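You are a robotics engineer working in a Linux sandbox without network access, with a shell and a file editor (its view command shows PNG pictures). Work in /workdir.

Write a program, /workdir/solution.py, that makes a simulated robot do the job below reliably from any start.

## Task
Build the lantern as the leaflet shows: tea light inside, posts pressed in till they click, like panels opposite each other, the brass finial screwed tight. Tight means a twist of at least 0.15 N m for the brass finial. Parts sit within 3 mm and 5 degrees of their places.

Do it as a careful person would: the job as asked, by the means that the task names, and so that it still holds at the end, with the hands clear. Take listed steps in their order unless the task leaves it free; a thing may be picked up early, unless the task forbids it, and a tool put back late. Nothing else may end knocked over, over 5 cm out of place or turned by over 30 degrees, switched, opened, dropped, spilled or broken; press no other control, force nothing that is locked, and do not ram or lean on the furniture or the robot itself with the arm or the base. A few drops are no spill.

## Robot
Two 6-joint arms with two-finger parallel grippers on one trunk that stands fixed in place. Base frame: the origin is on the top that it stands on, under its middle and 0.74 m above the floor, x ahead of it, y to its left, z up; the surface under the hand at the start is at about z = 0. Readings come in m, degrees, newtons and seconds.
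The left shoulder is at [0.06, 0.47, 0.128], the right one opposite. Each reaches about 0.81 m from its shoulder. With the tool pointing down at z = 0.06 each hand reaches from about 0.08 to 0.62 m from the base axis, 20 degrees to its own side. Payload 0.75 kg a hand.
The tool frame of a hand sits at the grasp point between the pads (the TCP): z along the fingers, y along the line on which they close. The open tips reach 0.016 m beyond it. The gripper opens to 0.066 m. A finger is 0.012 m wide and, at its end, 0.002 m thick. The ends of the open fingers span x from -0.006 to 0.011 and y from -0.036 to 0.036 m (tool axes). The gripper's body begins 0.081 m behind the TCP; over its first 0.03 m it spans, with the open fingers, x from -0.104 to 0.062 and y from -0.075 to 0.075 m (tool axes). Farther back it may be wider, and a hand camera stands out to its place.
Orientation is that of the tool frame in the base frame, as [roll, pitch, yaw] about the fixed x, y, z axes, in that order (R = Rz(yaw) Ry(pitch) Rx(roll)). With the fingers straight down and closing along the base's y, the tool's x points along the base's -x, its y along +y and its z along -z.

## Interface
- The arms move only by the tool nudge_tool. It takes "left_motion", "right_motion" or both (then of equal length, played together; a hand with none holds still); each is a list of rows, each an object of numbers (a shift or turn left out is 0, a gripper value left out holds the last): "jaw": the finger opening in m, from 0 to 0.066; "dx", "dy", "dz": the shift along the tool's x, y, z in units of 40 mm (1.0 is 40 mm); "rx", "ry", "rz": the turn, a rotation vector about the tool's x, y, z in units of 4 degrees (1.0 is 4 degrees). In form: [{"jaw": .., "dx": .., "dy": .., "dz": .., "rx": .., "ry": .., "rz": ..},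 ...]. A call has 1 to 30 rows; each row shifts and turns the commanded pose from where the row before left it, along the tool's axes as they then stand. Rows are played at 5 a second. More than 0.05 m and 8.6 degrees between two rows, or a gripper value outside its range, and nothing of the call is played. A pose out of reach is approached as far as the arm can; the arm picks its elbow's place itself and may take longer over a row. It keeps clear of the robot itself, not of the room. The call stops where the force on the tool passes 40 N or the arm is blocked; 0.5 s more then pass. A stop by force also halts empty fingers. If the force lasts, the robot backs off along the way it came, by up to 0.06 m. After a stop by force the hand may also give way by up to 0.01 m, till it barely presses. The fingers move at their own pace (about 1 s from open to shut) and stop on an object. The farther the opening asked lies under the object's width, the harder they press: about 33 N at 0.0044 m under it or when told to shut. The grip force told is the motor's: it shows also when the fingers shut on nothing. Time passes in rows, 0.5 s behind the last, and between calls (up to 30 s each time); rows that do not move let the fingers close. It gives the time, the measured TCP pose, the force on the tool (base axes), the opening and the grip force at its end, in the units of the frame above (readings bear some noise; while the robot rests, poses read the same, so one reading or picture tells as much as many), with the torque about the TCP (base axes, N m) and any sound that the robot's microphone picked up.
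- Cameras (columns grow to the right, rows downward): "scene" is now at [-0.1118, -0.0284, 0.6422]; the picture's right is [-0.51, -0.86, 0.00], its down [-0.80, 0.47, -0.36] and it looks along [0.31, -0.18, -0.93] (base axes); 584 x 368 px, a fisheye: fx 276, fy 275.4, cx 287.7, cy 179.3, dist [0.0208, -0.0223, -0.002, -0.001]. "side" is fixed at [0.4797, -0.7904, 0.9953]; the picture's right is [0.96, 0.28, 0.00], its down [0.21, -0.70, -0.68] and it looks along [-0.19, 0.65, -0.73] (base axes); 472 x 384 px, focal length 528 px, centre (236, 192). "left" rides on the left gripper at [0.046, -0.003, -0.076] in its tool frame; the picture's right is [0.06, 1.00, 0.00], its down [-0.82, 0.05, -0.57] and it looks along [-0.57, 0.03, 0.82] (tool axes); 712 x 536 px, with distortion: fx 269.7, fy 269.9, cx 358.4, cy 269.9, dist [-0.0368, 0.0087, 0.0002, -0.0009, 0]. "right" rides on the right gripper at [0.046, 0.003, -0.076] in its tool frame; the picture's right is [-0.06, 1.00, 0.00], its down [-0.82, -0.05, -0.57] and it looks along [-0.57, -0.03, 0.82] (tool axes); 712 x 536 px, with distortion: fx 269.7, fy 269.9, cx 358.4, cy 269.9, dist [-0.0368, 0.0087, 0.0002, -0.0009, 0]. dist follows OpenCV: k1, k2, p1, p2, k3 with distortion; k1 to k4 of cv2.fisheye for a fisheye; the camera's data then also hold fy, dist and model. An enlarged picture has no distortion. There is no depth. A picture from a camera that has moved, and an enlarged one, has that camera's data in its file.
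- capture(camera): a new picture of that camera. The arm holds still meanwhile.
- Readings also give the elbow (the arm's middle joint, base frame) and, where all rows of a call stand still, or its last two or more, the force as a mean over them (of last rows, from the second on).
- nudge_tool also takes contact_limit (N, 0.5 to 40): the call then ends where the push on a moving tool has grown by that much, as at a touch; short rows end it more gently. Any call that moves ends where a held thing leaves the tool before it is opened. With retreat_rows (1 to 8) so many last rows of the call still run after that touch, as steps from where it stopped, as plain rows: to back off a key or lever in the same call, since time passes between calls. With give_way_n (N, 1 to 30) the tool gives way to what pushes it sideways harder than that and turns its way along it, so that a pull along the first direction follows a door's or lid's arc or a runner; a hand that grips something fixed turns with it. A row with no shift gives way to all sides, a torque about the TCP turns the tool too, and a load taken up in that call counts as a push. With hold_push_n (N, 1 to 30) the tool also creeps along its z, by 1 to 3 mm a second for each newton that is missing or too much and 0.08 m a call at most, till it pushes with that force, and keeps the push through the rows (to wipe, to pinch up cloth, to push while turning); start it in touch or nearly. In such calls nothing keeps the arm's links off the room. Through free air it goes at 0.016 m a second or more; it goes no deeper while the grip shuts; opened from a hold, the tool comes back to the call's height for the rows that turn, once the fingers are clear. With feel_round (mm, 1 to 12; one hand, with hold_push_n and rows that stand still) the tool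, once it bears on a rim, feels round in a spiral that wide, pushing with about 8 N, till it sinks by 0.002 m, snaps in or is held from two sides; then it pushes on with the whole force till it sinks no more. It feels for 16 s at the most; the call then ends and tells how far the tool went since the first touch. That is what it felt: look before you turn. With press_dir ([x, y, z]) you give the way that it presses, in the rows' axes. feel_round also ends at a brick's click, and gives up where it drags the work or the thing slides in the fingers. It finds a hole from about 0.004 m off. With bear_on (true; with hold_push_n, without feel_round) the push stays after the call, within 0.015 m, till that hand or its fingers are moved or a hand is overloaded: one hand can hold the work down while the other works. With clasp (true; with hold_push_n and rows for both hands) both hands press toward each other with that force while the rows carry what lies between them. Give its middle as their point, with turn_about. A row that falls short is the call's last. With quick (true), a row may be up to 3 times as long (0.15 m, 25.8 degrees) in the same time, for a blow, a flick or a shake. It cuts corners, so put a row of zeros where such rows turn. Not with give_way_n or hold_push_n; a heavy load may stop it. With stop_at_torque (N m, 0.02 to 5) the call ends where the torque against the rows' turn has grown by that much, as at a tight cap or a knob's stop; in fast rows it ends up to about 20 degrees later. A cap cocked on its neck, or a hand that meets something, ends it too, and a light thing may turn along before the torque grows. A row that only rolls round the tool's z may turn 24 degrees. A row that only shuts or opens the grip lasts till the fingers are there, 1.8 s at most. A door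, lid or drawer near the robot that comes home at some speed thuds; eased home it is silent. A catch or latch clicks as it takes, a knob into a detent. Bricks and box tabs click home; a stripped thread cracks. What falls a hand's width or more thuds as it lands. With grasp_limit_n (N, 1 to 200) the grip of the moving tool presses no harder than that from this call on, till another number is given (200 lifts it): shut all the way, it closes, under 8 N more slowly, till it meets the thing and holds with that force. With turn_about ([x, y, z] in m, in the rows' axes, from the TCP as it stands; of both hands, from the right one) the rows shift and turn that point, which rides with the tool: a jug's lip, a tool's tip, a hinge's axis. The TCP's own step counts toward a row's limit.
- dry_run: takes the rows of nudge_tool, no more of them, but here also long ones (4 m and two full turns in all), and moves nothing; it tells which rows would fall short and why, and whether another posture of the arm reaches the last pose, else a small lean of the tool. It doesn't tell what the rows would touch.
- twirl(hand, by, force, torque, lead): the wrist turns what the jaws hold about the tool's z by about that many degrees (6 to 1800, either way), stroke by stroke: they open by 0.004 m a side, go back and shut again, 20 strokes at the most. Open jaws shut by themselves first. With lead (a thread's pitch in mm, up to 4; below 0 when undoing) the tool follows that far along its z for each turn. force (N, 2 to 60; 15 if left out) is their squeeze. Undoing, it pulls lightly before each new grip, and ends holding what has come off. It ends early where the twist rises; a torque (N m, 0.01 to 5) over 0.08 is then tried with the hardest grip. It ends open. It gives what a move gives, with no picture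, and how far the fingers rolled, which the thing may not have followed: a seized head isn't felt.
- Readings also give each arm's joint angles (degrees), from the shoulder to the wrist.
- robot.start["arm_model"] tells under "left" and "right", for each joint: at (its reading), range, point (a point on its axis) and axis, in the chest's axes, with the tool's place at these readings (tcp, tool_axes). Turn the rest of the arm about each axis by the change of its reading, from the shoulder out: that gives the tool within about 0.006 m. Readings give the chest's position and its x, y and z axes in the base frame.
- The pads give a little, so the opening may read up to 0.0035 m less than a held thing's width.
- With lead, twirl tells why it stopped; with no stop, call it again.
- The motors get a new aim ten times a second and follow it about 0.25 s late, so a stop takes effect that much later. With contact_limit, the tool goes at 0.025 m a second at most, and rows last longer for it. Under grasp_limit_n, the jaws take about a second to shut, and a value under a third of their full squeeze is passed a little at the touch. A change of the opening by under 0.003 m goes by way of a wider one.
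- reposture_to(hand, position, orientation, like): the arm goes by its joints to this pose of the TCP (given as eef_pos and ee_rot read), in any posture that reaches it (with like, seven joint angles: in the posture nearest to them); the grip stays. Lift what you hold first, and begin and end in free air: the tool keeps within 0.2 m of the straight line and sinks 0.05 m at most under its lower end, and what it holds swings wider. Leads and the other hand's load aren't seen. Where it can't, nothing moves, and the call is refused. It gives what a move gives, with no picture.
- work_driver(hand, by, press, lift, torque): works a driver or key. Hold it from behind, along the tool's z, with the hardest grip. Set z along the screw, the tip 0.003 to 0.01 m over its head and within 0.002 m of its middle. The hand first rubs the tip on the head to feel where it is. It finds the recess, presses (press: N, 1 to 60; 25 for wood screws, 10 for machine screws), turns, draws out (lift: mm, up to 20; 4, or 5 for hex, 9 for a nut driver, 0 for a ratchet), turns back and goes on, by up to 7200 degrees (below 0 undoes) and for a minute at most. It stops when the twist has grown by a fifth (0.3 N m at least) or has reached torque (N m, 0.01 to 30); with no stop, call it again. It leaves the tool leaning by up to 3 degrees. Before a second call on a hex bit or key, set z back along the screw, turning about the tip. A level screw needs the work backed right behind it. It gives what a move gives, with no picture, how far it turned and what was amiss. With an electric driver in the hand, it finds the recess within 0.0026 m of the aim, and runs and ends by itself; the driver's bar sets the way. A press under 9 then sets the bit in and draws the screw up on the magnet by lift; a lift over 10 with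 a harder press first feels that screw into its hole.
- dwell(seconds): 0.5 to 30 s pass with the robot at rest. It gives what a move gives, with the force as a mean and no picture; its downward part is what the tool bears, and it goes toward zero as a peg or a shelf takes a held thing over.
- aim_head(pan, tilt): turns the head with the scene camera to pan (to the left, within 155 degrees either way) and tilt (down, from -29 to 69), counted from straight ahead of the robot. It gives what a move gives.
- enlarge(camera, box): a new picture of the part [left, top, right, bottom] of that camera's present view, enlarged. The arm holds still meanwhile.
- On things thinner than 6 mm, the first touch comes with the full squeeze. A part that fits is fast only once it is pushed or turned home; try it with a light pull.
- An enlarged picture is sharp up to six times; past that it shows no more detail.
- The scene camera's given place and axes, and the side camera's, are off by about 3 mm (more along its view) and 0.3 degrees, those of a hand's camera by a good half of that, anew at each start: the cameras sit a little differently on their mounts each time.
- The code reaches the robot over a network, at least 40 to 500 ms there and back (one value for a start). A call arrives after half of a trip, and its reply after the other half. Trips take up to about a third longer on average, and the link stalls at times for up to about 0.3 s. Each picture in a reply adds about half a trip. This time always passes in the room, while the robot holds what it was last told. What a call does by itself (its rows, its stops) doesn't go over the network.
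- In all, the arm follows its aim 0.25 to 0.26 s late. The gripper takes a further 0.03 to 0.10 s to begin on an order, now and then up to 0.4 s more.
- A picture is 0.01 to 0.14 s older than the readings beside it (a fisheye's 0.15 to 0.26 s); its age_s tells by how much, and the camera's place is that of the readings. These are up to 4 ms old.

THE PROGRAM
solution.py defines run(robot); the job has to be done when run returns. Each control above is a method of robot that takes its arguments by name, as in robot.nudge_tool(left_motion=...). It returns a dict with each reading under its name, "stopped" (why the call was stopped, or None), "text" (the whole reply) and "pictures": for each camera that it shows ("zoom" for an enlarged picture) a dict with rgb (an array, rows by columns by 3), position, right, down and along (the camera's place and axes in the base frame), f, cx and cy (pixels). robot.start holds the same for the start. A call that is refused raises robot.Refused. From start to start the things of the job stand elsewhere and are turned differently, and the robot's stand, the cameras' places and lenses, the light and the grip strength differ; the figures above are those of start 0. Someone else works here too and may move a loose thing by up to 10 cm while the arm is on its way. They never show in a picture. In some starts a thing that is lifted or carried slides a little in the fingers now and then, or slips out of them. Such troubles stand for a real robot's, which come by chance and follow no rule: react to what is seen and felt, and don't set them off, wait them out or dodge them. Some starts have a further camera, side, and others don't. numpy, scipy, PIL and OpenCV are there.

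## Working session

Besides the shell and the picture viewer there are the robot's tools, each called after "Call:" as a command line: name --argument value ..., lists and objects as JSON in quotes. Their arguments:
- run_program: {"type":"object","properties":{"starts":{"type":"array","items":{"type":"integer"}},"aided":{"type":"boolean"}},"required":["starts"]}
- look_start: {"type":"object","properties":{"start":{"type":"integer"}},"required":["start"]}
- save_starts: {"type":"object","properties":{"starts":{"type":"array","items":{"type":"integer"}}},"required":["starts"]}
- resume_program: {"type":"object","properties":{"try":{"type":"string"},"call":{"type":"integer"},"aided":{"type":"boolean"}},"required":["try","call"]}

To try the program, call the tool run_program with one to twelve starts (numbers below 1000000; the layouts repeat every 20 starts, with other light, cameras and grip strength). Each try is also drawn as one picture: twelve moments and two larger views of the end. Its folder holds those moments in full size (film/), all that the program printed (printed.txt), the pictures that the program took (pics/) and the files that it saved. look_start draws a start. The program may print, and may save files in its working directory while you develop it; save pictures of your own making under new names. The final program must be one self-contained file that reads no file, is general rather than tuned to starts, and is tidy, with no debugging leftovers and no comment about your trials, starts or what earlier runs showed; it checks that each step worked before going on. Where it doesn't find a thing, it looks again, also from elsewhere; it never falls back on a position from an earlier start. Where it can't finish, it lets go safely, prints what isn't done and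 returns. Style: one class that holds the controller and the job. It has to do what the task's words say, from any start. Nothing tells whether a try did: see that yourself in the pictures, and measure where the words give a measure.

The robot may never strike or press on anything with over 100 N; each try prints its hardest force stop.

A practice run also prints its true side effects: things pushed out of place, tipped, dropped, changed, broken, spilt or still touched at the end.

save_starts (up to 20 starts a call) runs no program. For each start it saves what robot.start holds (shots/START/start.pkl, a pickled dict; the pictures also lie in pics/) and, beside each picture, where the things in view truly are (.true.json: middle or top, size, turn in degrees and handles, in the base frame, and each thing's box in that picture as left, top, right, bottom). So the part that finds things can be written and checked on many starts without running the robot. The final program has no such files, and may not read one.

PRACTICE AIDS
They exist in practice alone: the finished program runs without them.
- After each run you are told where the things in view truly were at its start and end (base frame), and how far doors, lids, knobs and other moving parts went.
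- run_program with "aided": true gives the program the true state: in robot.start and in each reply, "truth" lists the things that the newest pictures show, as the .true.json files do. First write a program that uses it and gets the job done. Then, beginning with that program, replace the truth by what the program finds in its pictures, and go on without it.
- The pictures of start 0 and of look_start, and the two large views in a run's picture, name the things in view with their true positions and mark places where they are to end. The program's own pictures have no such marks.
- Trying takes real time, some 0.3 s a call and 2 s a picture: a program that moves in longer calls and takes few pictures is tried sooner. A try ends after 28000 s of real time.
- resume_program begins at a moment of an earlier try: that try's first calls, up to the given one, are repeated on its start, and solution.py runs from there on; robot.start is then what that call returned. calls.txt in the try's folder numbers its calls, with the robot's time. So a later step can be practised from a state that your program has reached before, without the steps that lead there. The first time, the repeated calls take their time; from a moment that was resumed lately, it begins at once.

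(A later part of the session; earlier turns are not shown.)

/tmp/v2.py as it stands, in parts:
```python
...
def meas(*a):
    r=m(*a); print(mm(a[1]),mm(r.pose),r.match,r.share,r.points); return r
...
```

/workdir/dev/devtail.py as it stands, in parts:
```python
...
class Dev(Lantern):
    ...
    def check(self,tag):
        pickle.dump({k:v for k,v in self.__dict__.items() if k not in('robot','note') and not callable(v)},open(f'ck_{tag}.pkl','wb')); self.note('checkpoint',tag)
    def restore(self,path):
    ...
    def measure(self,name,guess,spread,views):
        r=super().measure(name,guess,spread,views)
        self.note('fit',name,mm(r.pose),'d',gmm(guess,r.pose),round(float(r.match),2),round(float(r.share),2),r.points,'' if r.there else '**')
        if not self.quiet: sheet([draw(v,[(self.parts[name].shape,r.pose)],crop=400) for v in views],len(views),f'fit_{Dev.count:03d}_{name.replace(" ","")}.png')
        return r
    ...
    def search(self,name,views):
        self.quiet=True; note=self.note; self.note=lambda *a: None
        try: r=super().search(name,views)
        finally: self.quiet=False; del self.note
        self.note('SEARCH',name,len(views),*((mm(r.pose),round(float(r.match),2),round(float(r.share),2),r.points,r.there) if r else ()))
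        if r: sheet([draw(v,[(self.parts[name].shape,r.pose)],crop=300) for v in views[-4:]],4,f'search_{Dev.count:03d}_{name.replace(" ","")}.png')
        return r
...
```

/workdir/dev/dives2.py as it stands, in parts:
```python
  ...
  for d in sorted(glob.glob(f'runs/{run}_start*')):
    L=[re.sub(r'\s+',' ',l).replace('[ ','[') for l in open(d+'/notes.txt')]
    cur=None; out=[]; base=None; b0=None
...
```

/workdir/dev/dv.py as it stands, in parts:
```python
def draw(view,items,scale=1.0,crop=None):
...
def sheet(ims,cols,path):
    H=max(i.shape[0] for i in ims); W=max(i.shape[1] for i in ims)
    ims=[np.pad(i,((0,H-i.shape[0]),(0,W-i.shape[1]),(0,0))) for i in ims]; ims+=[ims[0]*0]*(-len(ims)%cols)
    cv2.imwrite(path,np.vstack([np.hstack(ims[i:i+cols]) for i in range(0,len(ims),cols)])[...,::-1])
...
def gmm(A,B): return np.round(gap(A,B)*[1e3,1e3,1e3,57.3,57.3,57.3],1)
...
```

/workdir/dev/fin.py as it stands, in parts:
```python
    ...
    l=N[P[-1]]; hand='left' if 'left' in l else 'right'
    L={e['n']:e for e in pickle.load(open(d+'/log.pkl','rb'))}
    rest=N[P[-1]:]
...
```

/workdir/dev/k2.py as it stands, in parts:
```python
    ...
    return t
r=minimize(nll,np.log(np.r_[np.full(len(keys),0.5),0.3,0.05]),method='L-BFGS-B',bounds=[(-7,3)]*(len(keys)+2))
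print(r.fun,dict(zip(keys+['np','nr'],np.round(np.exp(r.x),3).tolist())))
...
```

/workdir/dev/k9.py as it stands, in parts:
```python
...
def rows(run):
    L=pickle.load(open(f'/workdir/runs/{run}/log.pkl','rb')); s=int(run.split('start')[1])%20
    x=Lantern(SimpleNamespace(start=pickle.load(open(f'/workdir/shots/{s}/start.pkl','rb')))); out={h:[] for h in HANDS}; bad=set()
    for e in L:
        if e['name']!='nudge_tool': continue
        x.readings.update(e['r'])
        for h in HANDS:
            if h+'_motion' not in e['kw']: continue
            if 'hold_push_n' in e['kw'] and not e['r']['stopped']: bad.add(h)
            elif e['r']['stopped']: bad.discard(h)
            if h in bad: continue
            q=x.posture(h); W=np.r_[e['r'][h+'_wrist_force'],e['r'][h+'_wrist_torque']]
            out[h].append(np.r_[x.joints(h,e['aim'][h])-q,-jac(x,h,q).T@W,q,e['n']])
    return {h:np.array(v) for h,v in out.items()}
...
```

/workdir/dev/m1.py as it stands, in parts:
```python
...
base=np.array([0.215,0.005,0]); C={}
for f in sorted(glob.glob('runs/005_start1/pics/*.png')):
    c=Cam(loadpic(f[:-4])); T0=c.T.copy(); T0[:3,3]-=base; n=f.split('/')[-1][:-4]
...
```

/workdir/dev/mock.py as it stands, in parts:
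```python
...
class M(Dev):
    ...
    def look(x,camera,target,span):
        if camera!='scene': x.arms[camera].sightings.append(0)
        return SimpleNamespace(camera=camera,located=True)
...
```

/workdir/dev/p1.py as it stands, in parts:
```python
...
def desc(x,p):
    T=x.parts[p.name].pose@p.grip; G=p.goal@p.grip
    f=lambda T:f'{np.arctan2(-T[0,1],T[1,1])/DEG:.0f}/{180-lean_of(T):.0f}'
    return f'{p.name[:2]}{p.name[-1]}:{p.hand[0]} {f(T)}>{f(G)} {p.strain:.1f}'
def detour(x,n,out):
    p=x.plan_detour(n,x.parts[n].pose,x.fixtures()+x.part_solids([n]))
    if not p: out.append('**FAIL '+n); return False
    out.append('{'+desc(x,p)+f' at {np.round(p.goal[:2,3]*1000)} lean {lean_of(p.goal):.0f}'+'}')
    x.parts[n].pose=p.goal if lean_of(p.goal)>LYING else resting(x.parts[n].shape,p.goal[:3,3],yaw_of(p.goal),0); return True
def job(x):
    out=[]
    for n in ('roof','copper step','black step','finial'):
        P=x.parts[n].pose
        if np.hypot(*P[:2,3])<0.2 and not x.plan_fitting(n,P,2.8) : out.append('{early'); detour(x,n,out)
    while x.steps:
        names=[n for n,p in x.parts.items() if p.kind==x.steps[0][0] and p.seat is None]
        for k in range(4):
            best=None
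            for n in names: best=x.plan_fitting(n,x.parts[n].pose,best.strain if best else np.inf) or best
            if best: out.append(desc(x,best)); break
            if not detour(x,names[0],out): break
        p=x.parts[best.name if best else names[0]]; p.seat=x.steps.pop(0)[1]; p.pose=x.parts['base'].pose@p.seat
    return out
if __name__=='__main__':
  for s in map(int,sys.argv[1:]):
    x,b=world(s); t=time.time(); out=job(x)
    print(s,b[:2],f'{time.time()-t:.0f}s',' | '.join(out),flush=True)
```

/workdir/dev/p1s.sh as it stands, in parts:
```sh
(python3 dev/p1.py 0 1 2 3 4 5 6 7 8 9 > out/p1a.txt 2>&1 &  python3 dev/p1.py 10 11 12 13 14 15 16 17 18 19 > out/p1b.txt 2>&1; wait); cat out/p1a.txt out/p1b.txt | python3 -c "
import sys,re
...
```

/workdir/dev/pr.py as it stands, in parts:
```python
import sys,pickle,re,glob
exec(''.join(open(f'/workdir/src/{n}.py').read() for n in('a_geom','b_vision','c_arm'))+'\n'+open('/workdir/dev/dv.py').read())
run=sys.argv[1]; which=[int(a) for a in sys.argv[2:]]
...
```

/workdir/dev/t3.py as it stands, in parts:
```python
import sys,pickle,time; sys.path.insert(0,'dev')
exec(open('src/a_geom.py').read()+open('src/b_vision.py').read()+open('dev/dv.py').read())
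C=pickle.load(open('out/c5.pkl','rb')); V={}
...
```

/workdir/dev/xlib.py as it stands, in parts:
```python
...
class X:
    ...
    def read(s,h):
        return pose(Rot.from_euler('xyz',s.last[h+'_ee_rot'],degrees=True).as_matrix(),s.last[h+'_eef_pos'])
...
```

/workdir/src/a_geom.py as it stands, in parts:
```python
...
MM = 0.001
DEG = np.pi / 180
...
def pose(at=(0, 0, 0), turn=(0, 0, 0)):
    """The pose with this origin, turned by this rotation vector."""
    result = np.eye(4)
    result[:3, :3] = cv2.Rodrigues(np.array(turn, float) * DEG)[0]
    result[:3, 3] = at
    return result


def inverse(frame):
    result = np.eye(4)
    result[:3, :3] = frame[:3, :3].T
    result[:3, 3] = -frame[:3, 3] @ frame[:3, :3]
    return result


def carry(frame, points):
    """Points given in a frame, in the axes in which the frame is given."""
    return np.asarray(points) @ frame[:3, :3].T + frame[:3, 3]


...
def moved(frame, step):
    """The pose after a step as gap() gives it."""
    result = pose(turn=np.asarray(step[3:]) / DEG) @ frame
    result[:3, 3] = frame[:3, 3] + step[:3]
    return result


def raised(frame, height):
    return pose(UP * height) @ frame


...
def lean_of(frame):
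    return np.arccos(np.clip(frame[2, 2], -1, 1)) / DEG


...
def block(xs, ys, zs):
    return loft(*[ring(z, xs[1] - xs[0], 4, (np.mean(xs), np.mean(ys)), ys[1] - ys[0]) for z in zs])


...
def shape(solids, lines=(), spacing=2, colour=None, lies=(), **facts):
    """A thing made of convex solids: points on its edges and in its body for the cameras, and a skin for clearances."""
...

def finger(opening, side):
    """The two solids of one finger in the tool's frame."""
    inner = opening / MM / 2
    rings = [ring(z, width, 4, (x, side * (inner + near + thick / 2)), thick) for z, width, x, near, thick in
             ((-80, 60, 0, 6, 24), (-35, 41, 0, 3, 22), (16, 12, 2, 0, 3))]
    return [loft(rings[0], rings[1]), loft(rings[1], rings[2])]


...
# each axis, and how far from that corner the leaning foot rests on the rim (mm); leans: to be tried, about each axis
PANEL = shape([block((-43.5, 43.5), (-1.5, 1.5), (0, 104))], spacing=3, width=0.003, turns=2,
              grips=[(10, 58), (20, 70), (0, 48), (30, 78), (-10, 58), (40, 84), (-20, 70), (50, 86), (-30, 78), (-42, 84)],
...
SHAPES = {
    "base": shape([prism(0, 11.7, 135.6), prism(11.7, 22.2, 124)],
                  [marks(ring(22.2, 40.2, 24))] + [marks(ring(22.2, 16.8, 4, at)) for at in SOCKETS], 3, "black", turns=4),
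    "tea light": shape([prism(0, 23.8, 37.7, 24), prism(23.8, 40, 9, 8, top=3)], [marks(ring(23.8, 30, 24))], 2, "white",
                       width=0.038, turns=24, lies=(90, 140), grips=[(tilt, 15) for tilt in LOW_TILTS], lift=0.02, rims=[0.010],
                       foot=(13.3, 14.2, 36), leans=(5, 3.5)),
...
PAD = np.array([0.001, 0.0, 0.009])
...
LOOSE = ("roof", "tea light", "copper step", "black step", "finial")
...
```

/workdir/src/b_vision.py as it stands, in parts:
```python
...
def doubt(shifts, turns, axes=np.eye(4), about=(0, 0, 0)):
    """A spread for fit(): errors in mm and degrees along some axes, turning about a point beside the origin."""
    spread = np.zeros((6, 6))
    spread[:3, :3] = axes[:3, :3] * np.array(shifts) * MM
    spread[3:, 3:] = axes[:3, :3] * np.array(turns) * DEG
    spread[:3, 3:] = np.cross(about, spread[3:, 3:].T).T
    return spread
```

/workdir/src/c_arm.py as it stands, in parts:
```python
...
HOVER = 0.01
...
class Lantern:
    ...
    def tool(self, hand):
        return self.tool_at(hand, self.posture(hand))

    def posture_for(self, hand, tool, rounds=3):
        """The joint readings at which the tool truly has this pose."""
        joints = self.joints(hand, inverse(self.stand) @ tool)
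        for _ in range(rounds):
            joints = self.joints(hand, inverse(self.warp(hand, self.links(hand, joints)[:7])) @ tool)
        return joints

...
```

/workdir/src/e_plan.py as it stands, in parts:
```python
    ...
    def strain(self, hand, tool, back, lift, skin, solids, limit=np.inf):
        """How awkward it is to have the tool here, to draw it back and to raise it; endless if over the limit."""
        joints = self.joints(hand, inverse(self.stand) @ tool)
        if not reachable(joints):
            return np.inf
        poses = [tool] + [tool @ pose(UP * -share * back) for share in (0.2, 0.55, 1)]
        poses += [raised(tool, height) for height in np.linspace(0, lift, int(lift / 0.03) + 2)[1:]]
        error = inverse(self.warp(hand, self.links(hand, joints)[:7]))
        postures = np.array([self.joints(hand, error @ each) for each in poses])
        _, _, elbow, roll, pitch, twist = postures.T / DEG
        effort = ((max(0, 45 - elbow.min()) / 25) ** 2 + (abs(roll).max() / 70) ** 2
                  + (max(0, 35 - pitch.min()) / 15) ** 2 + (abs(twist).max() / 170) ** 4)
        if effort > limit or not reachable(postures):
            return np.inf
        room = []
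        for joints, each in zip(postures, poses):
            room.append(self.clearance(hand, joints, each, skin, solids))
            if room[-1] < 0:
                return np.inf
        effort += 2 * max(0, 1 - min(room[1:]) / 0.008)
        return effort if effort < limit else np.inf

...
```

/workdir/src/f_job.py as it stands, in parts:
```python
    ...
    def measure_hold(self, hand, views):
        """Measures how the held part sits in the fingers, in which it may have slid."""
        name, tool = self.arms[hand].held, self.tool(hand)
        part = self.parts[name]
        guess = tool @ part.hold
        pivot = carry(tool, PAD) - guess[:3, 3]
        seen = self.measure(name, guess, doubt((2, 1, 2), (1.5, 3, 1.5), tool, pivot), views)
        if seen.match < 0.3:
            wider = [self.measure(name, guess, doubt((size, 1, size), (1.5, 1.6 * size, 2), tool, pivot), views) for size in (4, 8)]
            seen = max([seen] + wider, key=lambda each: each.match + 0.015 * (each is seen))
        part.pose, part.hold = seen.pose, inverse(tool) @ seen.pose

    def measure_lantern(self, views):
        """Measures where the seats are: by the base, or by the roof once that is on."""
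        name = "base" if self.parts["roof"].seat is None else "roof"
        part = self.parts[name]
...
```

```bash
cd /workdir; export OMP_NUM_THREADS=1; python3 - <<'E'
import re
p='src/e_plan.py'; s=open(p).read()
s=s.replace("""        effort = ((max(0, 45 - elbow.min()) / 25) ** 2 + (abs(roll).max() / 70) ** 2
""","""        effort = ((max(0, 45 - elbow.min()) / 25) ** 2 + (max(0, 34 - elbow[0]) / 3) ** 2 + (abs(roll).max() / 70) ** 2
""")
open(p,'w').write(s)
p='dev/p1.py'; s=open(p).read()
s=s.replace("""    return f'{p.name[:2]}{p.name[-1]}:{p.hand[0]} {f(T)}>{f(G)} {p.strain:.1f}'""","""    e=lambda T:f'{x.posture_for(p.hand,T)[2]/DEG:.0f}'
    return f'{p.name[:2]}{p.name[-1]}:{p.hand[0]} t{180-lean_of(T):.0f} e{e(T)}>{e(G)}^{e(raised(G,x.parts[p.name].shape.rims[0]+HOVER))} {p.strain:.1f}' if p.strain>1.4 or p.name=='finial' else ''""")
s=s.replace("""            if best: out.append(desc(x,best)); break""","""            if best and (best.strain<4.5 or best.name not in LOOSE or not detour(x,best.name,out)): out.append(desc(x,best)); break
            if best: continue""")
s=s.replace("' | '.join(out)","' | '.join(filter(None,out))")
open(p,'w').write(s)
E
(python3 dev/p1.py 0 1 2 3 4 5 6 7 8 9 > /tmp/a.txt &  python3 dev/p1.py 10 11 12 13 14 15 16 17 18 19 > /tmp/b.txt; wait); cat /tmp/a.txt /tmp/b.txt
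```

```text
0 [ 0.27 -0.04] 7s blp:r t15 e81>70^64 2.0 | fil:r t0 e96>51^46 2.2
1 [0.21 0.01] 8s tr1:l t40 e44>85^68 2.5 | blp:l t15 e110>54^47 2.2 | fil:l t0 e84>44^38 0.7
2 [0.32 0.1 ] 8s {early | {fil:l t0 e72>46^44 0.3 at [-180. -180.] lean 0} | tet:l t36 e38>75^74 3.3 | tr2:l t30 e36>78^58 1.7 | su2:r t30 e79>53^23 2.1 | cop:l t30 e58>90^83 1.4 | fil:l t0 e46>60^56 0.3
3 [ 0.27 -0.04] 7s fil:r t0 e103>51^46 0.4
4 [0.27 0.01] 8s {early | { at [-180. -120.] lean 0} | tr1:l t40 e38>84^66 2.7 | fil:l t0 e112>35^28 0.7
5 [0.21 0.06] 11s {fil:r t22 e108>44^42 1.9 at [-200.  100.] lean 0} | fil:l t0 e114>61^57 0.3
6 [0.27 0.01] 7s tr1:l t40 e38>84^66 2.7 | blp:r t15 e106>45^36 2.0 | fil:r t0 e82>31^22 2.9
7 [0.32 0.01] 11s tr2:r t50 e112>50^26 5.1 | blp:l t22 e112>59^53 1.7 | {fil:r t52 e76>45^44 1.3 at [-180.  -57.] lean 22} | fil:l t0 e55>30^21 4.0
8 [0.27 0.06] 11s {early | {fil:l t15 e35>68^67 1.2 at [-160. -120.] lean 0} | su1:r t30 e114>61^37 1.4 | fil:l t0 e52>54^50 0.3
9 [0.27 0.06] 11s su1:r t30 e114>61^37 1.4 | {fil:r t0 e72>93^91 0.3 at [-160. -120.] lean 0} | fil:l t0 e52>55^50 0.3
10 [0.27 0.01] 8s tr1:l t40 e38>84^66 2.7 | fil:r t0 e57>30^22 3.0
11 [0.32 0.01] 12s {early | { at [-180.   60.] lean 0} | tr2:r t50 e112>50^26 5.1 | {fil:r t0 e120>89^88 0.3 at [-180.  -60.] lean 0} | fil:l t0 e54>32^24 1.6
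12 [0.21 0.06] 7s blp:l t30 e131>53^46 1.8 | fil:l t0 e116>61^57 1.8
13 [0.27 0.01] 9s tr1:l t40 e38>84^66 2.7 | blp:l t17 e72>38^28 2.1 | fil:r t0 e81>33^25 2.1
14 [0.27 0.06] 10s su1:r t30 e114>61^38 1.4 | {fil:r t0 e79>93^92 0.3 at [-160. -120.] lean 0} | fil:l t0 e52>54^50 0.3
15 [0.32 0.01] 8s tr2:r t50 e112>50^26 5.1 | cop:l t15 e33>53^43 2.4 | fil:l t0 e96>32^24 2.5
16 [0.21 0.06] 12s {early | {fil:r t25 e49>109^108 1.9 at [-174. -200.] lean 116} | cop:r t30 e112>68^60 2.1 | {fil:r t42 e105>91^91 2.7 at [140. -63.] lean 22} | fil:l t0 e39>61^57 0.5
17 [0.27 0.01] 10s {early | { at [-180. -120.] lean 0} | {early | { at [-160.   60.] lean 0} | tr1:l t40 e38>84^66 2.7 | fil:l t0 e74>35^28 2.5
18 [ 0.17 -0.04] 12s {early | {fil:l t22 e39>79^78 1.2 at [140.  40.] lean 0} | fil:r t0 e56>63^59 0.3
19 [0.27 0.06] 11s su1:r t30 e114>61^38 1.4 | {fil:r t0 e120>93^92 0.3 at [-160. -120.] lean 0} | fil:l t0 e52>55^50 0.3
```

```bash
cd /workdir; export OMP_NUM_THREADS=1; sed -i 's/(max(0, 34 - elbow\[0\]) \/ 3) \*\* 2/(max(0, 28 - elbow[0]) \/ 3) ** 2/' src/e_plan.py
(python3 dev/p1.py 0 1 2 3 4 5 6 7 8 9 > /tmp/a.txt &  python3 dev/p1.py 10 11 12 13 14 15 16 17 18 19 > /tmp/b.txt; wait); cat /tmp/a.txt /tmp/b.txt
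```

```text
0 [ 0.27 -0.04] 7s blp:r t15 e81>70^64 2.0 | fil:r t0 e96>51^46 2.2
1 [0.21 0.01] 9s tr1:l t40 e44>85^68 2.5 | blp:l t15 e110>54^47 2.2 | fil:l t0 e84>44^38 0.7
2 [0.32 0.1 ] 9s {early | {fil:l t0 e72>46^44 0.3 at [-180. -180.] lean 0} | tet:l t36 e38>75^74 3.3 | tr2:l t30 e36>78^58 1.7 | su2:r t30 e79>53^23 2.1 | cop:l t30 e58>90^83 1.4 | fil:l t0 e46>60^56 0.3
3 [ 0.27 -0.04] 7s fil:r t0 e103>51^46 0.4
4 [0.27 0.01] 8s {early | { at [-180. -120.] lean 0} | tr1:l t40 e38>84^66 2.7 | fil:l t0 e112>35^28 0.7
5 [0.21 0.06] 11s {fil:r t22 e108>44^42 1.9 at [-200.  100.] lean 0} | fil:l t0 e114>61^57 0.3
6 [0.27 0.01] 8s tr1:l t40 e38>84^66 2.7 | blp:r t15 e106>45^36 2.0 | fil:r t0 e82>30^21 1.2
7 [0.32 0.01] 10s tr1:l t40 e28>81^63 3.4 | blp:l t22 e112>59^53 1.7 | {fil:r t52 e76>45^44 1.3 at [-180.  -57.] lean 22} | fil:l t0 e55>25^15 3.0
8 [0.27 0.06] 10s {early | {fil:l t15 e35>68^67 1.2 at [-160. -120.] lean 0} | su1:r t30 e114>61^37 1.4 | fil:l t0 e52>54^50 0.3
9 [0.27 0.06] 11s su1:r t30 e114>61^37 1.4 | {fil:r t0 e72>93^91 0.3 at [-160. -120.] lean 0} | fil:l t0 e52>55^50 0.3
10 [0.27 0.01] 9s tr1:l t40 e38>84^66 2.7 | fil:r t0 e57>29^21 1.2
11 [0.32 0.01] 8s {early | { at [-180.   60.] lean 0} | tr1:l t40 e28>81^63 3.4 | fil:r t0 e120>26^16 2.1
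12 [0.21 0.06] 8s blp:l t30 e131>53^46 1.8 | fil:l t0 e116>61^57 1.8
13 [0.27 0.01] 9s tr1:l t40 e38>84^66 2.7 | blp:l t17 e72>38^28 2.1 | fil:r t0 e81>30^21 2.2
14 [0.27 0.06] 11s su1:r t30 e114>61^38 1.4 | {fil:r t0 e79>93^92 0.3 at [-160. -120.] lean 0} | fil:l t0 e52>54^50 0.3
15 [0.32 0.01] 8s tr1:l t40 e28>81^63 3.4 | cop:l t15 e33>53^43 2.2 | fil:l t0 e96>28^19 2.5
16 [0.21 0.06] 12s {early | {fil:r t25 e49>109^108 1.9 at [-174. -200.] lean 116} | cop:r t30 e112>68^60 2.1 | {fil:r t42 e105>91^91 2.7 at [140. -63.] lean 22} | fil:l t0 e39>61^57 0.5
17 [0.27 0.01] 10s {early | { at [-180. -120.] lean 0} | {early | { at [-160.   60.] lean 0} | tr1:l t40 e38>84^66 2.7 | fil:l t0 e74>35^28 2.5
18 [ 0.17 -0.04] 10s {early | {fil:l t22 e39>79^78 1.2 at [140.  40.] lean 0} | fil:r t0 e56>63^59 0.3
19 [0.27 0.06] 10s su1:r t30 e114>61^38 1.4 | {fil:r t0 e120>93^92 0.3 at [-160. -120.] lean 0} | fil:l t0 e52>55^50 0.3
```

```bash
cd /workdir; export OMP_NUM_THREADS=1; sed -i 's/(max(0, 28 - elbow\[0\]) \/ 3) \*\* 2/(max(0, 24 - elbow.min()) \/ 3) ** 2/' src/e_plan.py
sed -i "s/ {p.strain:.1f}' if p.strain>1.4/ l{180-lean_of(G):.1f} {p.strain:.1f}' if p.strain>2.4/" dev/p1.py
(python3 dev/p1.py 2 4 5 6 7 > /tmp/a.txt &  python3 dev/p1.py 10 11 13 15 17 > /tmp/b.txt; wait); cat /tmp/a.txt /tmp/b.txt
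```

```text
2 [0.32 0.1 ] 9s {early | {fil:l t0 e72>46^44 l0.0 0.3 at [-180. -180.] lean 0} | tet:l t36 e38>75^74 l36.0 3.3 | fil:l t0 e46>60^56 l0.0 0.3
4 [0.27 0.01] 8s {early | { at [-180. -120.] lean 0} | tr1:l t40 e38>84^66 l40.0 2.7 | fil:l t0 e112>35^28 l0.0 0.7
5 [0.21 0.06] 11s {fil:r t22 e108>44^42 l22.0 1.9 at [-200.  100.] lean 0} | fil:l t0 e114>61^57 l0.0 0.3
6 [0.27 0.01] 7s tr1:l t40 e38>84^66 l40.0 2.7 | fil:r t0 e82>30^22 l0.0 1.9
7 [0.32 0.01] 10s tr1:l t40 e28>81^63 l40.0 4.6 | {fil:r t52 e76>45^44 l42.0 1.3 at [-180.  -57.] lean 22} | fil:l t0 e55>30^21 l3.0 2.9
10 [0.27 0.01] 8s tr1:l t40 e38>84^66 l40.0 2.7 | fil:r t0 e57>30^21 l0.0 2.0
11 [0.32 0.01] 11s {early | { at [-180.   60.] lean 0} | tr1:l t40 e28>81^63 l40.0 4.8 | {fil:r t0 e120>89^88 l0.0 0.3 at [-180.  -60.] lean 0} | fil:l t0 e54>29^20 l3.0 3.2
13 [0.27 0.01] 8s tr1:l t40 e38>84^66 l40.0 2.7 | fil:r t0 e81>30^22 l0.0 2.8
15 [0.32 0.01] 7s tr1:l t40 e28>81^63 l40.0 4.5 | fil:l t0 e96>30^21 l3.0 3.9
17 [0.27 0.01] 9s {early | { at [-180. -120.] lean 0} | {early | { at [-160.   60.] lean 0} | tr1:l t40 e38>84^66 l40.0 2.7 | fil:l t0 e74>35^28 l0.0 2.5
```

```bash
cd /workdir; python3 - <<'E'
p='src/a_geom.py'; s=open(p).read()
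s=s.replace('''def finger(opening, side):''','''def short_edges(solid):
    """The edges across a slab, many times over: seen edge-on, they alone tell how it is turned in its plane."""
    return [solid.edges[np.linalg.norm(solid.edges[:, 1] - solid.edges[:, 0], axis=1) < 5 * MM]] * 9


def finger(opening, side):''')
s=s.replace('''PANEL = shape([block((-43.5, 43.5), (-1.5, 1.5), (0, 104))], spacing=3,''','''SLAB = block((-43.5, 43.5), (-1.5, 1.5), (0, 104))
PANEL = shape([SLAB], short_edges(SLAB), 3,''')
open(p,'w').write(s)

p='src/f_job.py'; s=open(p).read()
a=s.index('        part = self.parts[name]\n        guess = tool @ part.hold'); b=s.index('        part.pose, part.hold = seen.pose, inverse(tool) @ seen.pose')
s=s[:a]+'''        part = self.parts[name]

        def fit_with(size, swing=0):
            guess = tool @ pose(PAD, (0, swing, 0)) @ pose(-PAD) @ part.hold
            spread = doubt((size, 1, size), (1.5, 1.5 * size, 1.5), tool, carry(tool, PAD) - guess[:3, 3])
            return self.measure(name, guess, spread, views)

        fits = [fit_with(2)]
        fits += [fit_with(size) for size in (4, 8) if fits[0].match < 0.3]
        fits += [fit_with(2, swing) for swing in (-24, -16, -8, 8, 16, 24) if part.shape is PANEL]
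        seen = max(fits, key=lambda each: each.match + 0.015 * (each is fits[0]))
'''+s[b:]
open(p,'w').write(s)
E
cat > dev/ph.py <<'E'
"""Replays the panel inspections of a run with the present source."""
import sys,pickle,json,glob,re,os,time
exec(''.join(open(f'/workdir/src/{n}.py').read() for n in('a_geom','b_vision','c_arm','d_look','e_plan','f_job'))+'\n'+open('/workdir/dev/dv.py').read())
def replay(run):
    d=f'/workdir/runs/{run}'; L=pickle.load(open(d+'/log.pkl','rb'))
    files=[f for f in sorted(glob.glob(d+'/pics/*.png'),key=lambda f:int(os.path.basename(f).split('_')[0])) if not os.path.basename(f).startswith('000')]
    pic={e['n']:f for e,f in zip([e for e in L if e['name'] in('enlarge','capture')],files)}
    class Rob:
        n=0
        def enlarge(s,**kw):
            f=pic[s.n]; j=json.load(open(f[:-4]+'.json')); j['rgb']=cv2.imread(f)[...,::-1].copy(); return dict(L[s.n-1]['r'],pictures={'zoom':j})
    return d,L,Rob()
def load(d,rob,tag):
    x=Lantern.__new__(Lantern); x.__dict__.update(pickle.load(open(f'{d}/ck_{tag}.pkl','rb'))); x.robot=rob; x.note=lambda *a:None
    for p in x.parts.values():
        if p.kind!='base': p.shape=SHAPES[p.kind]
    return x
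def P(v): T=np.eye(4); T[:3,:3]=Rotation.from_euler('xyz',v[3:],degrees=True).as_matrix(); T[:3,3]=np.array(v[:3])/1e3; return T
if __name__=='__main__':
  for run in sys.argv[1:]:
    d,L,rob=replay(run); N=[re.sub(r'\s+',' ',l).replace('[ ','[') for l in open(d+'/notes.txt')]; ims=[]; held=False; last=None
    for l in N:
        if 'checkpoint' in l: tag=l.split()[-1]
        if 'PLAN' in l: hand='left' if 'left' in l else 'right'; held=False
        if 'gripped' in l: held=True
        m=re.match(r'\[(\d+) \S+ fit (panel \d) \[(.*?)\] d \[(.*?)\] (\S+)',l)
        if not m or not held: continue
        n=int(m.group(1))
        if n==last or float(L[n-1]['r'][hand+'_width'])>0.005: continue
        last=n; x=load(d,rob,tag); name=m.group(2); old=P([float(v) for v in m.group(3).split()]); dd=np.array([float(v) for v in m.group(4).split()])
        guess=moved(old,-dd/[1e3,1e3,1e3,57.3,57.3,57.3]); x.readings.update(L[n-1]['r']); x.arms[hand].held=name; views=[]
        for k in (n-1,n): rob.n=k; views.append(x.look(L[k-1]['kw']['camera'],guess[:3,3],200))
        x.parts[name].hold=inverse(x.tool(hand))@guess; res=[]; meas=x.measure
        def rec(*a): r=meas(*a); res.append(r); return r
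        x.measure=rec; t=time.time(); x.measure_hold(hand,views)
        print(run[4:],n,hand,'old',dd,m.group(5),'new',gmm(guess,x.parts[name].pose),np.round([r.match for r in res],2),f'{time.time()-t:.1f}s')
        ims.append(draw(views[0],[(PANEL,x.parts[name].pose)])[:,250:470])
    if ims: sheet(ims,7,f'/tmp/ph_{run[-3:]}.png')
E
export OMP_NUM_THREADS=1; python3 dev/ph.py 034_start501 034_start511 034_start510 034_start514
```

```text
Traceback (most recent call last):
  File "/workdir/dev/ph.py", line 29, in <module>
    if n==last or float(L[n-1]['r'][hand+'_width'])>0.005: continue
                        ~~~~~~~~~~~^^^^^^^^^^^^^^^
KeyError: 'left_width'
```

```bash
cd /workdir; python3 - <<'E'
p='dev/ph.py'; s=open(p).read()
s=s.replace("    files=[f for","    acc={}\n    for e in L: acc.update(e['r']); e['r']=dict(acc,heard='')\n    files=[f for")
open(p,'w').write(s)
E
export OMP_NUM_THREADS=1; python3 dev/ph.py 034_start501 034_start511 034_start510 034_start514
```

```text
start501 154 left old [-5.8  0.6 -0.6  0.2  3.3 -0.3] 0.36 new [-25.9   0.6   3.8   0.   16.6  -0. ] [0.33 0.36 0.31 0.34 0.34 0.44 0.39] 1.3s
start501 173 left old [ 3.9 -0.1  0.  -0.2 -1.9  0.2] 0.37 new [ 22.4   0.6   5.3   0.1 -14.9   0.1] [0.28 0.38 0.31 0.41 0.4  0.41 0.3  0.34 0.33] 1.6s
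start501 184 left old [ 0.8 -1.6  0.6 -0.9 -0.6  0. ] 0.22 new [ -0.1 -35.9   7.7 -23.9  -0.4  -1.2] [0.23 0.24 0.25 0.34 0.34 0.24 0.2  0.22 0.23] 2.2s
start501 206 right old [-3.8  0.1 -0.5  0.2  2.2 -0.3] 0.37 new [-38.9   0.6   9.5   0.4  26.1  -0.6] [0.38 0.27 0.26 0.36 0.35 0.42 0.44] 1.6s
start501 219 right old [-0.  -1.7  0.  -1.   0.6 -0.2] 0.37 new [-8.5 -1.5  1.1 -0.8  6.8 -0.1] [0.34 0.34 0.33 0.35 0.35 0.34 0.32] 1.3s
start501 232 right old [-2.3 -3.7  2.3 -2.5  0.7  0.1] 0.29 new [ -3.1 -27.6   6.3 -21.2   1.3  -0.1] [0.26 0.26 0.43 0.24 0.25 0.24 0.26 0.41 0.45] 2.6s
start511 191 left old [-2.2  0.  -0.9 -0.2  1.3  0.5] 0.33 new [-2.4  0.1 -1.  -0.2  1.4  0.6] [0.35 0.35 0.34 0.34 0.33 0.31 0.26] 1.8s
start511 207 left old [-4.8 -0.2 -0.8  0.1  2.6  0. ] 0.32 new [-6.2 -0.3 -1.8  0.1  3.4  0. ] [0.34 0.3  0.33 0.34 0.33 0.28 0.33] 1.7s
start511 226 left old [-0.3 -0.9  0.1  0.8  0.2 -0.3] 0.29 new [  0.3  -0.1 -15.    1.4   0.2  -0.3] [0.28 0.28 0.43 0.26 0.24 0.27 0.28 0.22 0.17] 1.9s
start511 248 left old [ 0.5 -0.3  0.1 -0.2 -0.9  0.2] 0.44 new [-16.5  -0.5   3.7  -0.3  10.2   0.5] [0.42 0.35 0.4  0.41 0.51 0.49 0.29] 1.1s
start511 280 right old [-1.9  1.2 -0.4  0.4  1.1  0.1] 0.42 new [  8.6   0.7  -1.1  -0.  -10.7   0.2] [0.41 0.34 0.43 0.35 0.38 0.35 0.33] 1.7s
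start511 305 right old [ 0.2  1.3  0.6  0.4 -0.   0.1] 0.49 new [ 0.2  1.3  0.6  0.5 -0.   0.1] [0.48 0.28 0.29 0.49 0.48 0.49 0.21] 2.0s
start511 336 right old [-0.3  0.9 -1.2 -0.4  0.1 -0.2] 0.41 new [-0.4  1.5 -1.1  0.   0.1 -0. ] [0.39 0.24 0.24 0.41 0.4  0.32 0.21] 1.8s
start510 191 left old [-2.3 -0.2 -0.4 -0.   1.6 -0. ] 0.4 new [-1.7 -0.2 -0.8  0.   1.   0.1] [0.39 0.22 0.29 0.34 0.31 0.32 0.32] 1.4s
start510 220 right old [ 0.3  1.6 -2.3  0.1 -1.9 -0.7] 0.41 new [-0.7  1.7 -0.9  0.2 -0.  -0.6] [0.4  0.33 0.36 0.41 0.34 0.34 0.31] 1.5s
start510 250 right old [ 0.1 -0.   0.1 -0.   0.1 -0.4] 0.51 new [ 0.1  0.   0.1  0.1  0.1 -0.4] [0.52 0.22 0.22 0.52 0.52 0.2  0.13] 1.8s
start510 280 right old [-0.5 -0.3  1.1 -0.1  0.4 -0.2] 0.36 new [-0.1 -0.3  0.5 -0.1  0.2 -0.4] [0.37 0.19 0.21 0.39 0.37 0.21 0.18] 1.9s
start514 145 left old [-2.3 -0.3  1.3 -0.   1.   0. ] 0.45 new [-2.4 -0.3  1.4 -0.   1.1  0. ] [0.43 0.2  0.29 0.43 0.43 0.33 0.27] 1.9s
start514 173 right old [ 0.3  0.4  0.1  0.  -0.2 -0.2] 0.45 new [ 0.3  0.4  0.4  0.  -0.1 -0.2] [0.45 0.35 0.36 0.41 0.42 0.35 0.36] 1.9s
start514 201 right old [ 0.7  0.5  0.2 -0.1  0.  -0.1] 0.45 new [ 0.7  0.5  0.2 -0.   0.  -0.1] [0.43 0.2  0.19 0.43 0.43 0.24 0.15] 2.2s
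start514 216 right old [-0.3 -0.2  0.4 -0.1  0.1 -0. ] 0.47 new [-0.3 -0.1  0.3  0.   0.1  0. ] [0.45 0.19 0.19 0.45 0.44 0.23 0.23] 1.9s
start514 243 right old [ 0.4 -0.7  0.7 -0.4  0.1 -0.5] 0.41 new [ 0.6  0.   0.5  0.2  0.  -0.5] [0.38 0.22 0.23 0.38 0.38 0.24 0.23] 2.0s
```

View /tmp/ph_501.png

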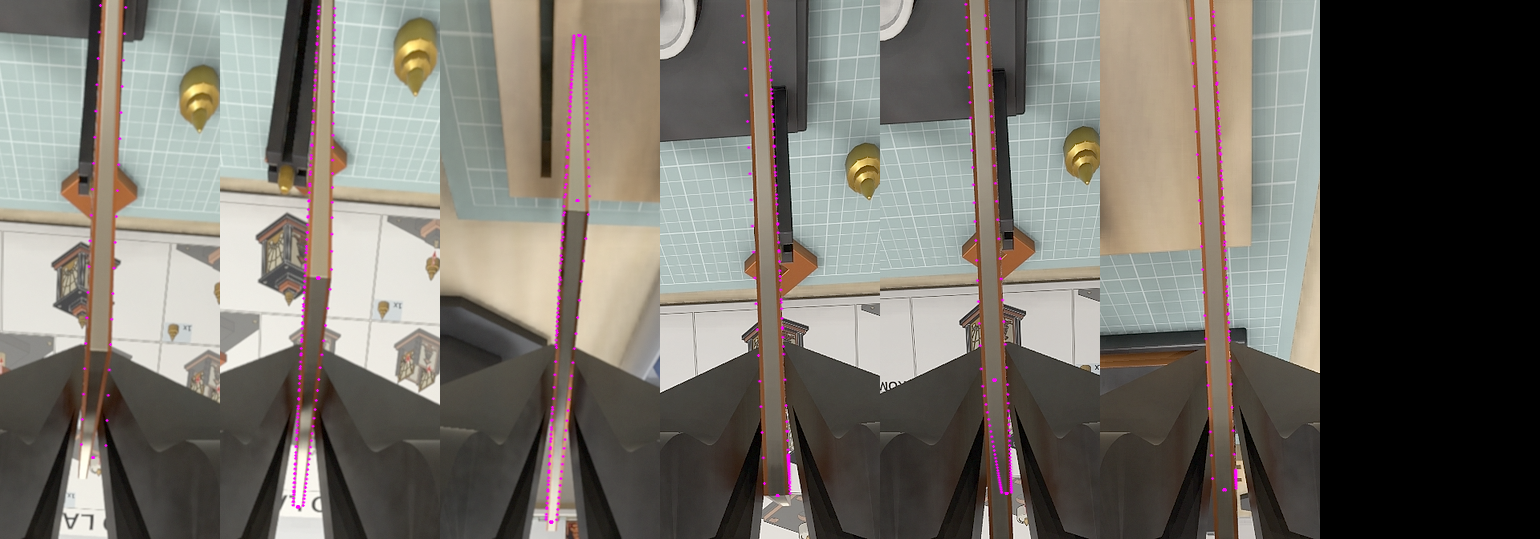

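View /tmp/ph_511.png

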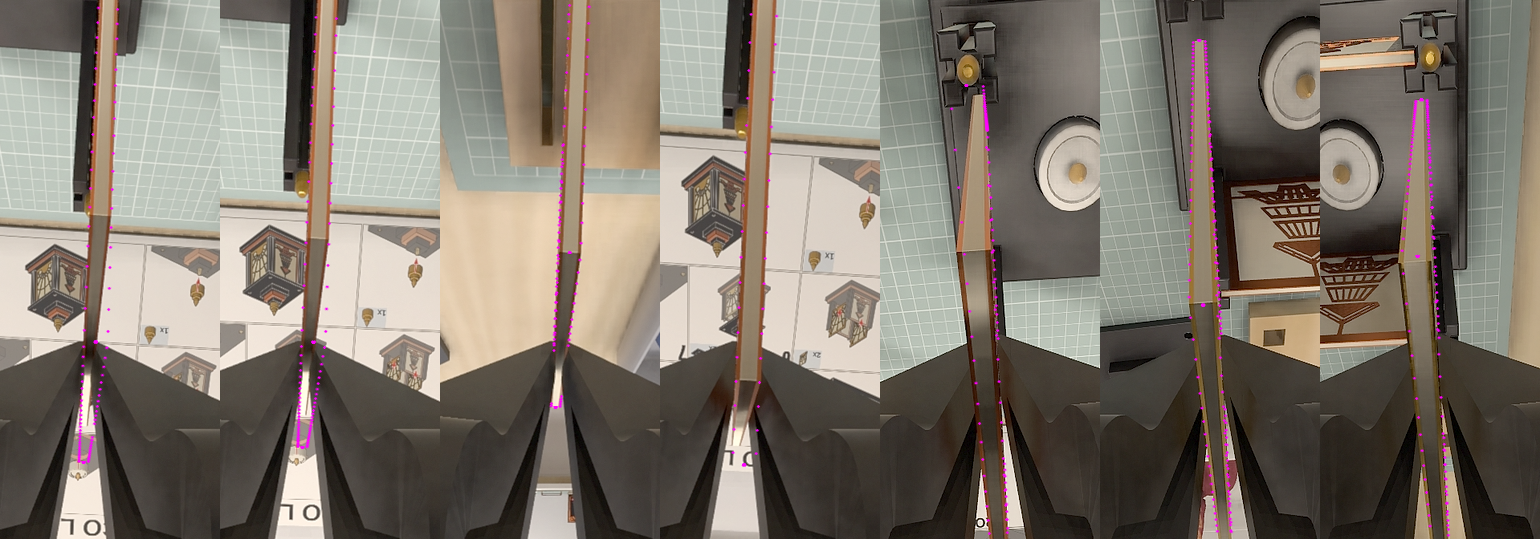

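```bash
cd /workdir; cat > dev/seq.py <<'E'
import re,sys,glob
names={'(1, -1)':'A','(-1, -1)':'B','(1, 1)':'D','(-1, 1)':'C'}
for run in sys.argv[1:]:
  for d in sorted(glob.glob(f'runs/{run}_start*')):
    out=[]; on=False
    for l in open(d+'/notes.txt'):
        m=re.search(r'PRESS (\(.*?\)) (\w)\w+ .* (\d)$',l.strip())
        if m: out.append((f'[{m.group(3)}]' if not out else '')+names[m.group(1)]+m.group(2)+':'); on=True
        elif 'ROOF' in l: on=False
        elif on and 'HEARD' in l: out[-1]+=''.join(w[0] for w in re.findall('snap|pop',l))
    if out: print(d[5:],' '.join(out))
E
python3 dev/seq.py 033 034
```

```text
033_start400 [0]Ar:s Br:s Dr: Cr:s Ar: Br:pp Dr: Cr:p Ar:s Br:sp Dr: Cr:s Ar: Br:p Dr:spp Cr:s Ar:sp Br:sp Dr:s Cr:s Ar:p Br:pp Dr:s Cr:s Ar: Br:s Dr: Cr: Ar:s Br:p Dr: Cr: Ar:s Br:p Dr:p Cr:s Ar: Br:pp Dr:s Cr:s Ar:sp Br:pp Dr:s Cr:s Ar:pp Br:s Dr:s Cr:s
033_start402 [0]Al:s Bl:s Dl:s Cl:s Al: Bl: Dl: Cl: Al: Bl:pp Dl:p Cl: Al:s Bl:s Dl:s Cl:
033_start403 [0]Ar:s Br:s Dr: Cr:s Ar: Br:p Dr: Cr: Ar: Br:s Dr:s Ar: Br: Dr: Cr: Ar:p Br: Dr: Cr: Ar:s Br: Dr:p Cr:ppp Ar: Br:s Dr:s Cr:pp Ar:s Br:s Dr:s Cr:s
033_start406 [0]Ar:s Br:s Dl:s Cl:s Ar:p Br:p Dl:ps Cl:p Ar:p Br:s Dl:s Cl:sp Ar: Br:s Dl: Cl:p Ar:sp Br: Dl:ps Cl:s Ar: Br:ps Dl:p Cl:p Ar:s Br:s Dl:sp Cl: Ar:sp Br: Dl:p Cl: Ar: Br: Dl:s Cl:pp
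033_start407 [0]Ar:s Br:s Dl: Cl:s Ar:p Br: Dl:s Cl:p Ar:spp Br:s Dl: Cl:spp Ar:s Br:p Dl: Cl:s Ar:p Br: Dl:p Cl:s Ar:sp Br: Dl:p Cl:s Ar:sps Br:s Dl: Cl: Ar:ps Br: Dl:s Cl:p Ar:p Br: Dl:s Cl:pp Ar:s Br:s Dl:p Cl:p Ar:s Br:p Dl:p Cl:s Ar:s Br:p Dl:s Cl:s Ar:ps Br: Dl:pp Cl:p Ar:s Br: Dl:s Cl:p
033_start409 [0]Al:s Bl: Dl:s Cl:sp Al:s Bl:s Al: Bl: Dl: Cl:p Al: Bl:s Dl: Cl:p Al: Bl:s Dl:p Cl:p Al: Bl:p Dl: Cl: Al:s Bl: Dl:s Cl:s
033_start410 [0]Ar: Br:s Dl: Cl:sp Ar:s Br:s Dl:p Cl:s Ar: Br:pp Dl:s Cl:s Ar:sp Br:pp Dl:sp Cl:s Ar:sp Br:spp Dl:sp Cl:s Ar:ps Br:sp Dl:s Cl:sp Ar: Br: Dl:s Cl: Ar: Br:pp Dl:s Cl:spp Ar: Br:s Dl:p Cl:s Ar:s
033_start412 [0]Al:s Bl:s Dl:s Cl:s Al: Bl:p Dl: Cl: Al:p Bl:s Dl:pp Cl: Al:s Bl:s Dl:s Cl:
033_start415 [0]Ar: Br: Dl:s Cl: Ar: Br:sp Dl: Cl:s Ar:ps Br:sp Dl:s Cl:ps Ar:p Br:spp Dl: Cl: Ar:s Br:p Dl:ps Cl: Ar:p Br: Dl:s Cl: Ar:ps Br:s Dl: Cl:s Ar: Br:p Dl: Cl:p Ar:s Br:s Dl:pps Cl:ps Ar: Br:s Dl:p Cl:p Ar: Br:sp Dl:s Cl:s Ar: Br:p Dl:s Cl:pp Ar:sp Br:sp Dl:s Cl:sp Ar:sp Br:pps Dl:s Cl:pp
033_start418 [0]Ar: Br:s Dr:s Cr:s Ar:s Ar: Br: Dr:p Cr: Ar:p Br:p Dr:s Cr:s Ar: Br:s Dr: Cr:
034_start504 [1]Ar:s Br:s Dl:sppppspssppssppsps
034_start507 [0]Ar:s Br:sp Dl:s Cl:sp Ar:s Br:sp Dl:p Cl:spppspsp
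034_start508 [2]Al:ps Bl:s Dl: Cl:sppppspsssspppps
034_start510 [1]Ar:p Br:s Dl: Cl:ps Ar:s Br:s Dl:sppppsp
034_start511 [3]Ar:sppppspsspp
034_start513 [0]Ar:s Br:p Dl:s Cl:s Ar:s Br:sppppspspspsspp
034_start514 [0]Al: Bl:s Dl:s Cl:s Al:sppppspssspppsp
034_start516 [1]Al: Bl:p Dl: Cl:s Al:s Bl:s Dl:ps Cl:pppssppssppssp
034_start519 [2]Al:ps Bl:s Dl:p Cl:sp Al:s Bl: Dl:sppppspspspspsps
```

```bash
cd /workdir; cat > dev/hmm.py <<'E'
import subprocess,re,sys,numpy as np,itertools
from scipy.optimize import minimize
seqs=[]
for l in subprocess.run(['python3','dev/seq.py']+sys.argv[1:],capture_output=True,text=True).stdout.splitlines():
    k=int(re.search(r'\[(\d)\]',l).group(1)); T=re.findall(r'([ABCD])(\w):(\w*)',l)
    if l.startswith('034'): T=T[:-1]
    seqs.append((k,[('ABCD'.index(c),s.count('s'),s.count('p')) for c,h,s in T]))
S=list(itertools.product((0,1),repeat=4))  # 1 = snapped
def table(p):
    # per relation (self, neighbour, opposite): P(pop|snapped), P(snap|loose), P(snap then pop|loose), P(pop then snap|snapped)
    M={}
    for c in range(4):
        rel=[(0,1,2,1)[(j-c)%4] for j in range(4)]
        for i,s in enumerate(S):
            opts=[[(0,0,1,p[r]),(1,1,1,p[9+r]),(1,0,0,1-p[r]-p[9+r])] if s[j] else [(1,1,0,p[3+r]),(0,1,1,p[6+r]),(0,0,0,1-p[3+r]-p[6+r])] for j,r in enumerate(rel)]
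            for o in itertools.product(*opts):
                key=(c,sum(x[1] for x in o),sum(x[2] for x in o)); M.setdefault(key,np.zeros((16,16)))[i,S.index(tuple(x[0] for x in o))]+=np.prod([max(x[3],1e-6) for x in o])
    return M
def nll(z):
    M=table(1/(1+np.exp(-z))); t=0
    for k,T in seqs:
        b=np.array([sum(s)==k for s in S],float); b/=b.sum()
        for e in T:
            b=b@M.get(e,np.zeros((16,16)))+1e-5*np.ones(16)/16; t-=np.log(b.sum()); b/=b.sum()
    return t+50*np.maximum(0,(1/(1+np.exp(-z[3]))+1/(1+np.exp(-z[6])))-0.995)*1e3
r=minimize(nll,np.array([-1.5,-2.5,-2.5,0.5,-3,-3,-2,-4,-4,-3,-4,-4.]),method='L-BFGS-B',options=dict(maxiter=40))
print('rows: pop|snapped, snap|loose, snap+pop|loose, pop+snap|snapped; columns self, neighbour, opposite'); print(np.round(1/(1+np.exp(-r.x)),2).reshape(4,3),r.fun)
E
export OMP_NUM_THREADS=1; timeout 500 python3 dev/hmm.py 033 034
```

```text
rows: pop|snapped, snap|loose, snap+pop|loose, pop+snap|snapped; columns self, neighbour, opposite
[[0.28 0.21 0.09]
 [0.74 0.   0.  ]
 [0.03 0.   0.  ]
 [0.02 0.   0.01]] 498.3330770135514
```

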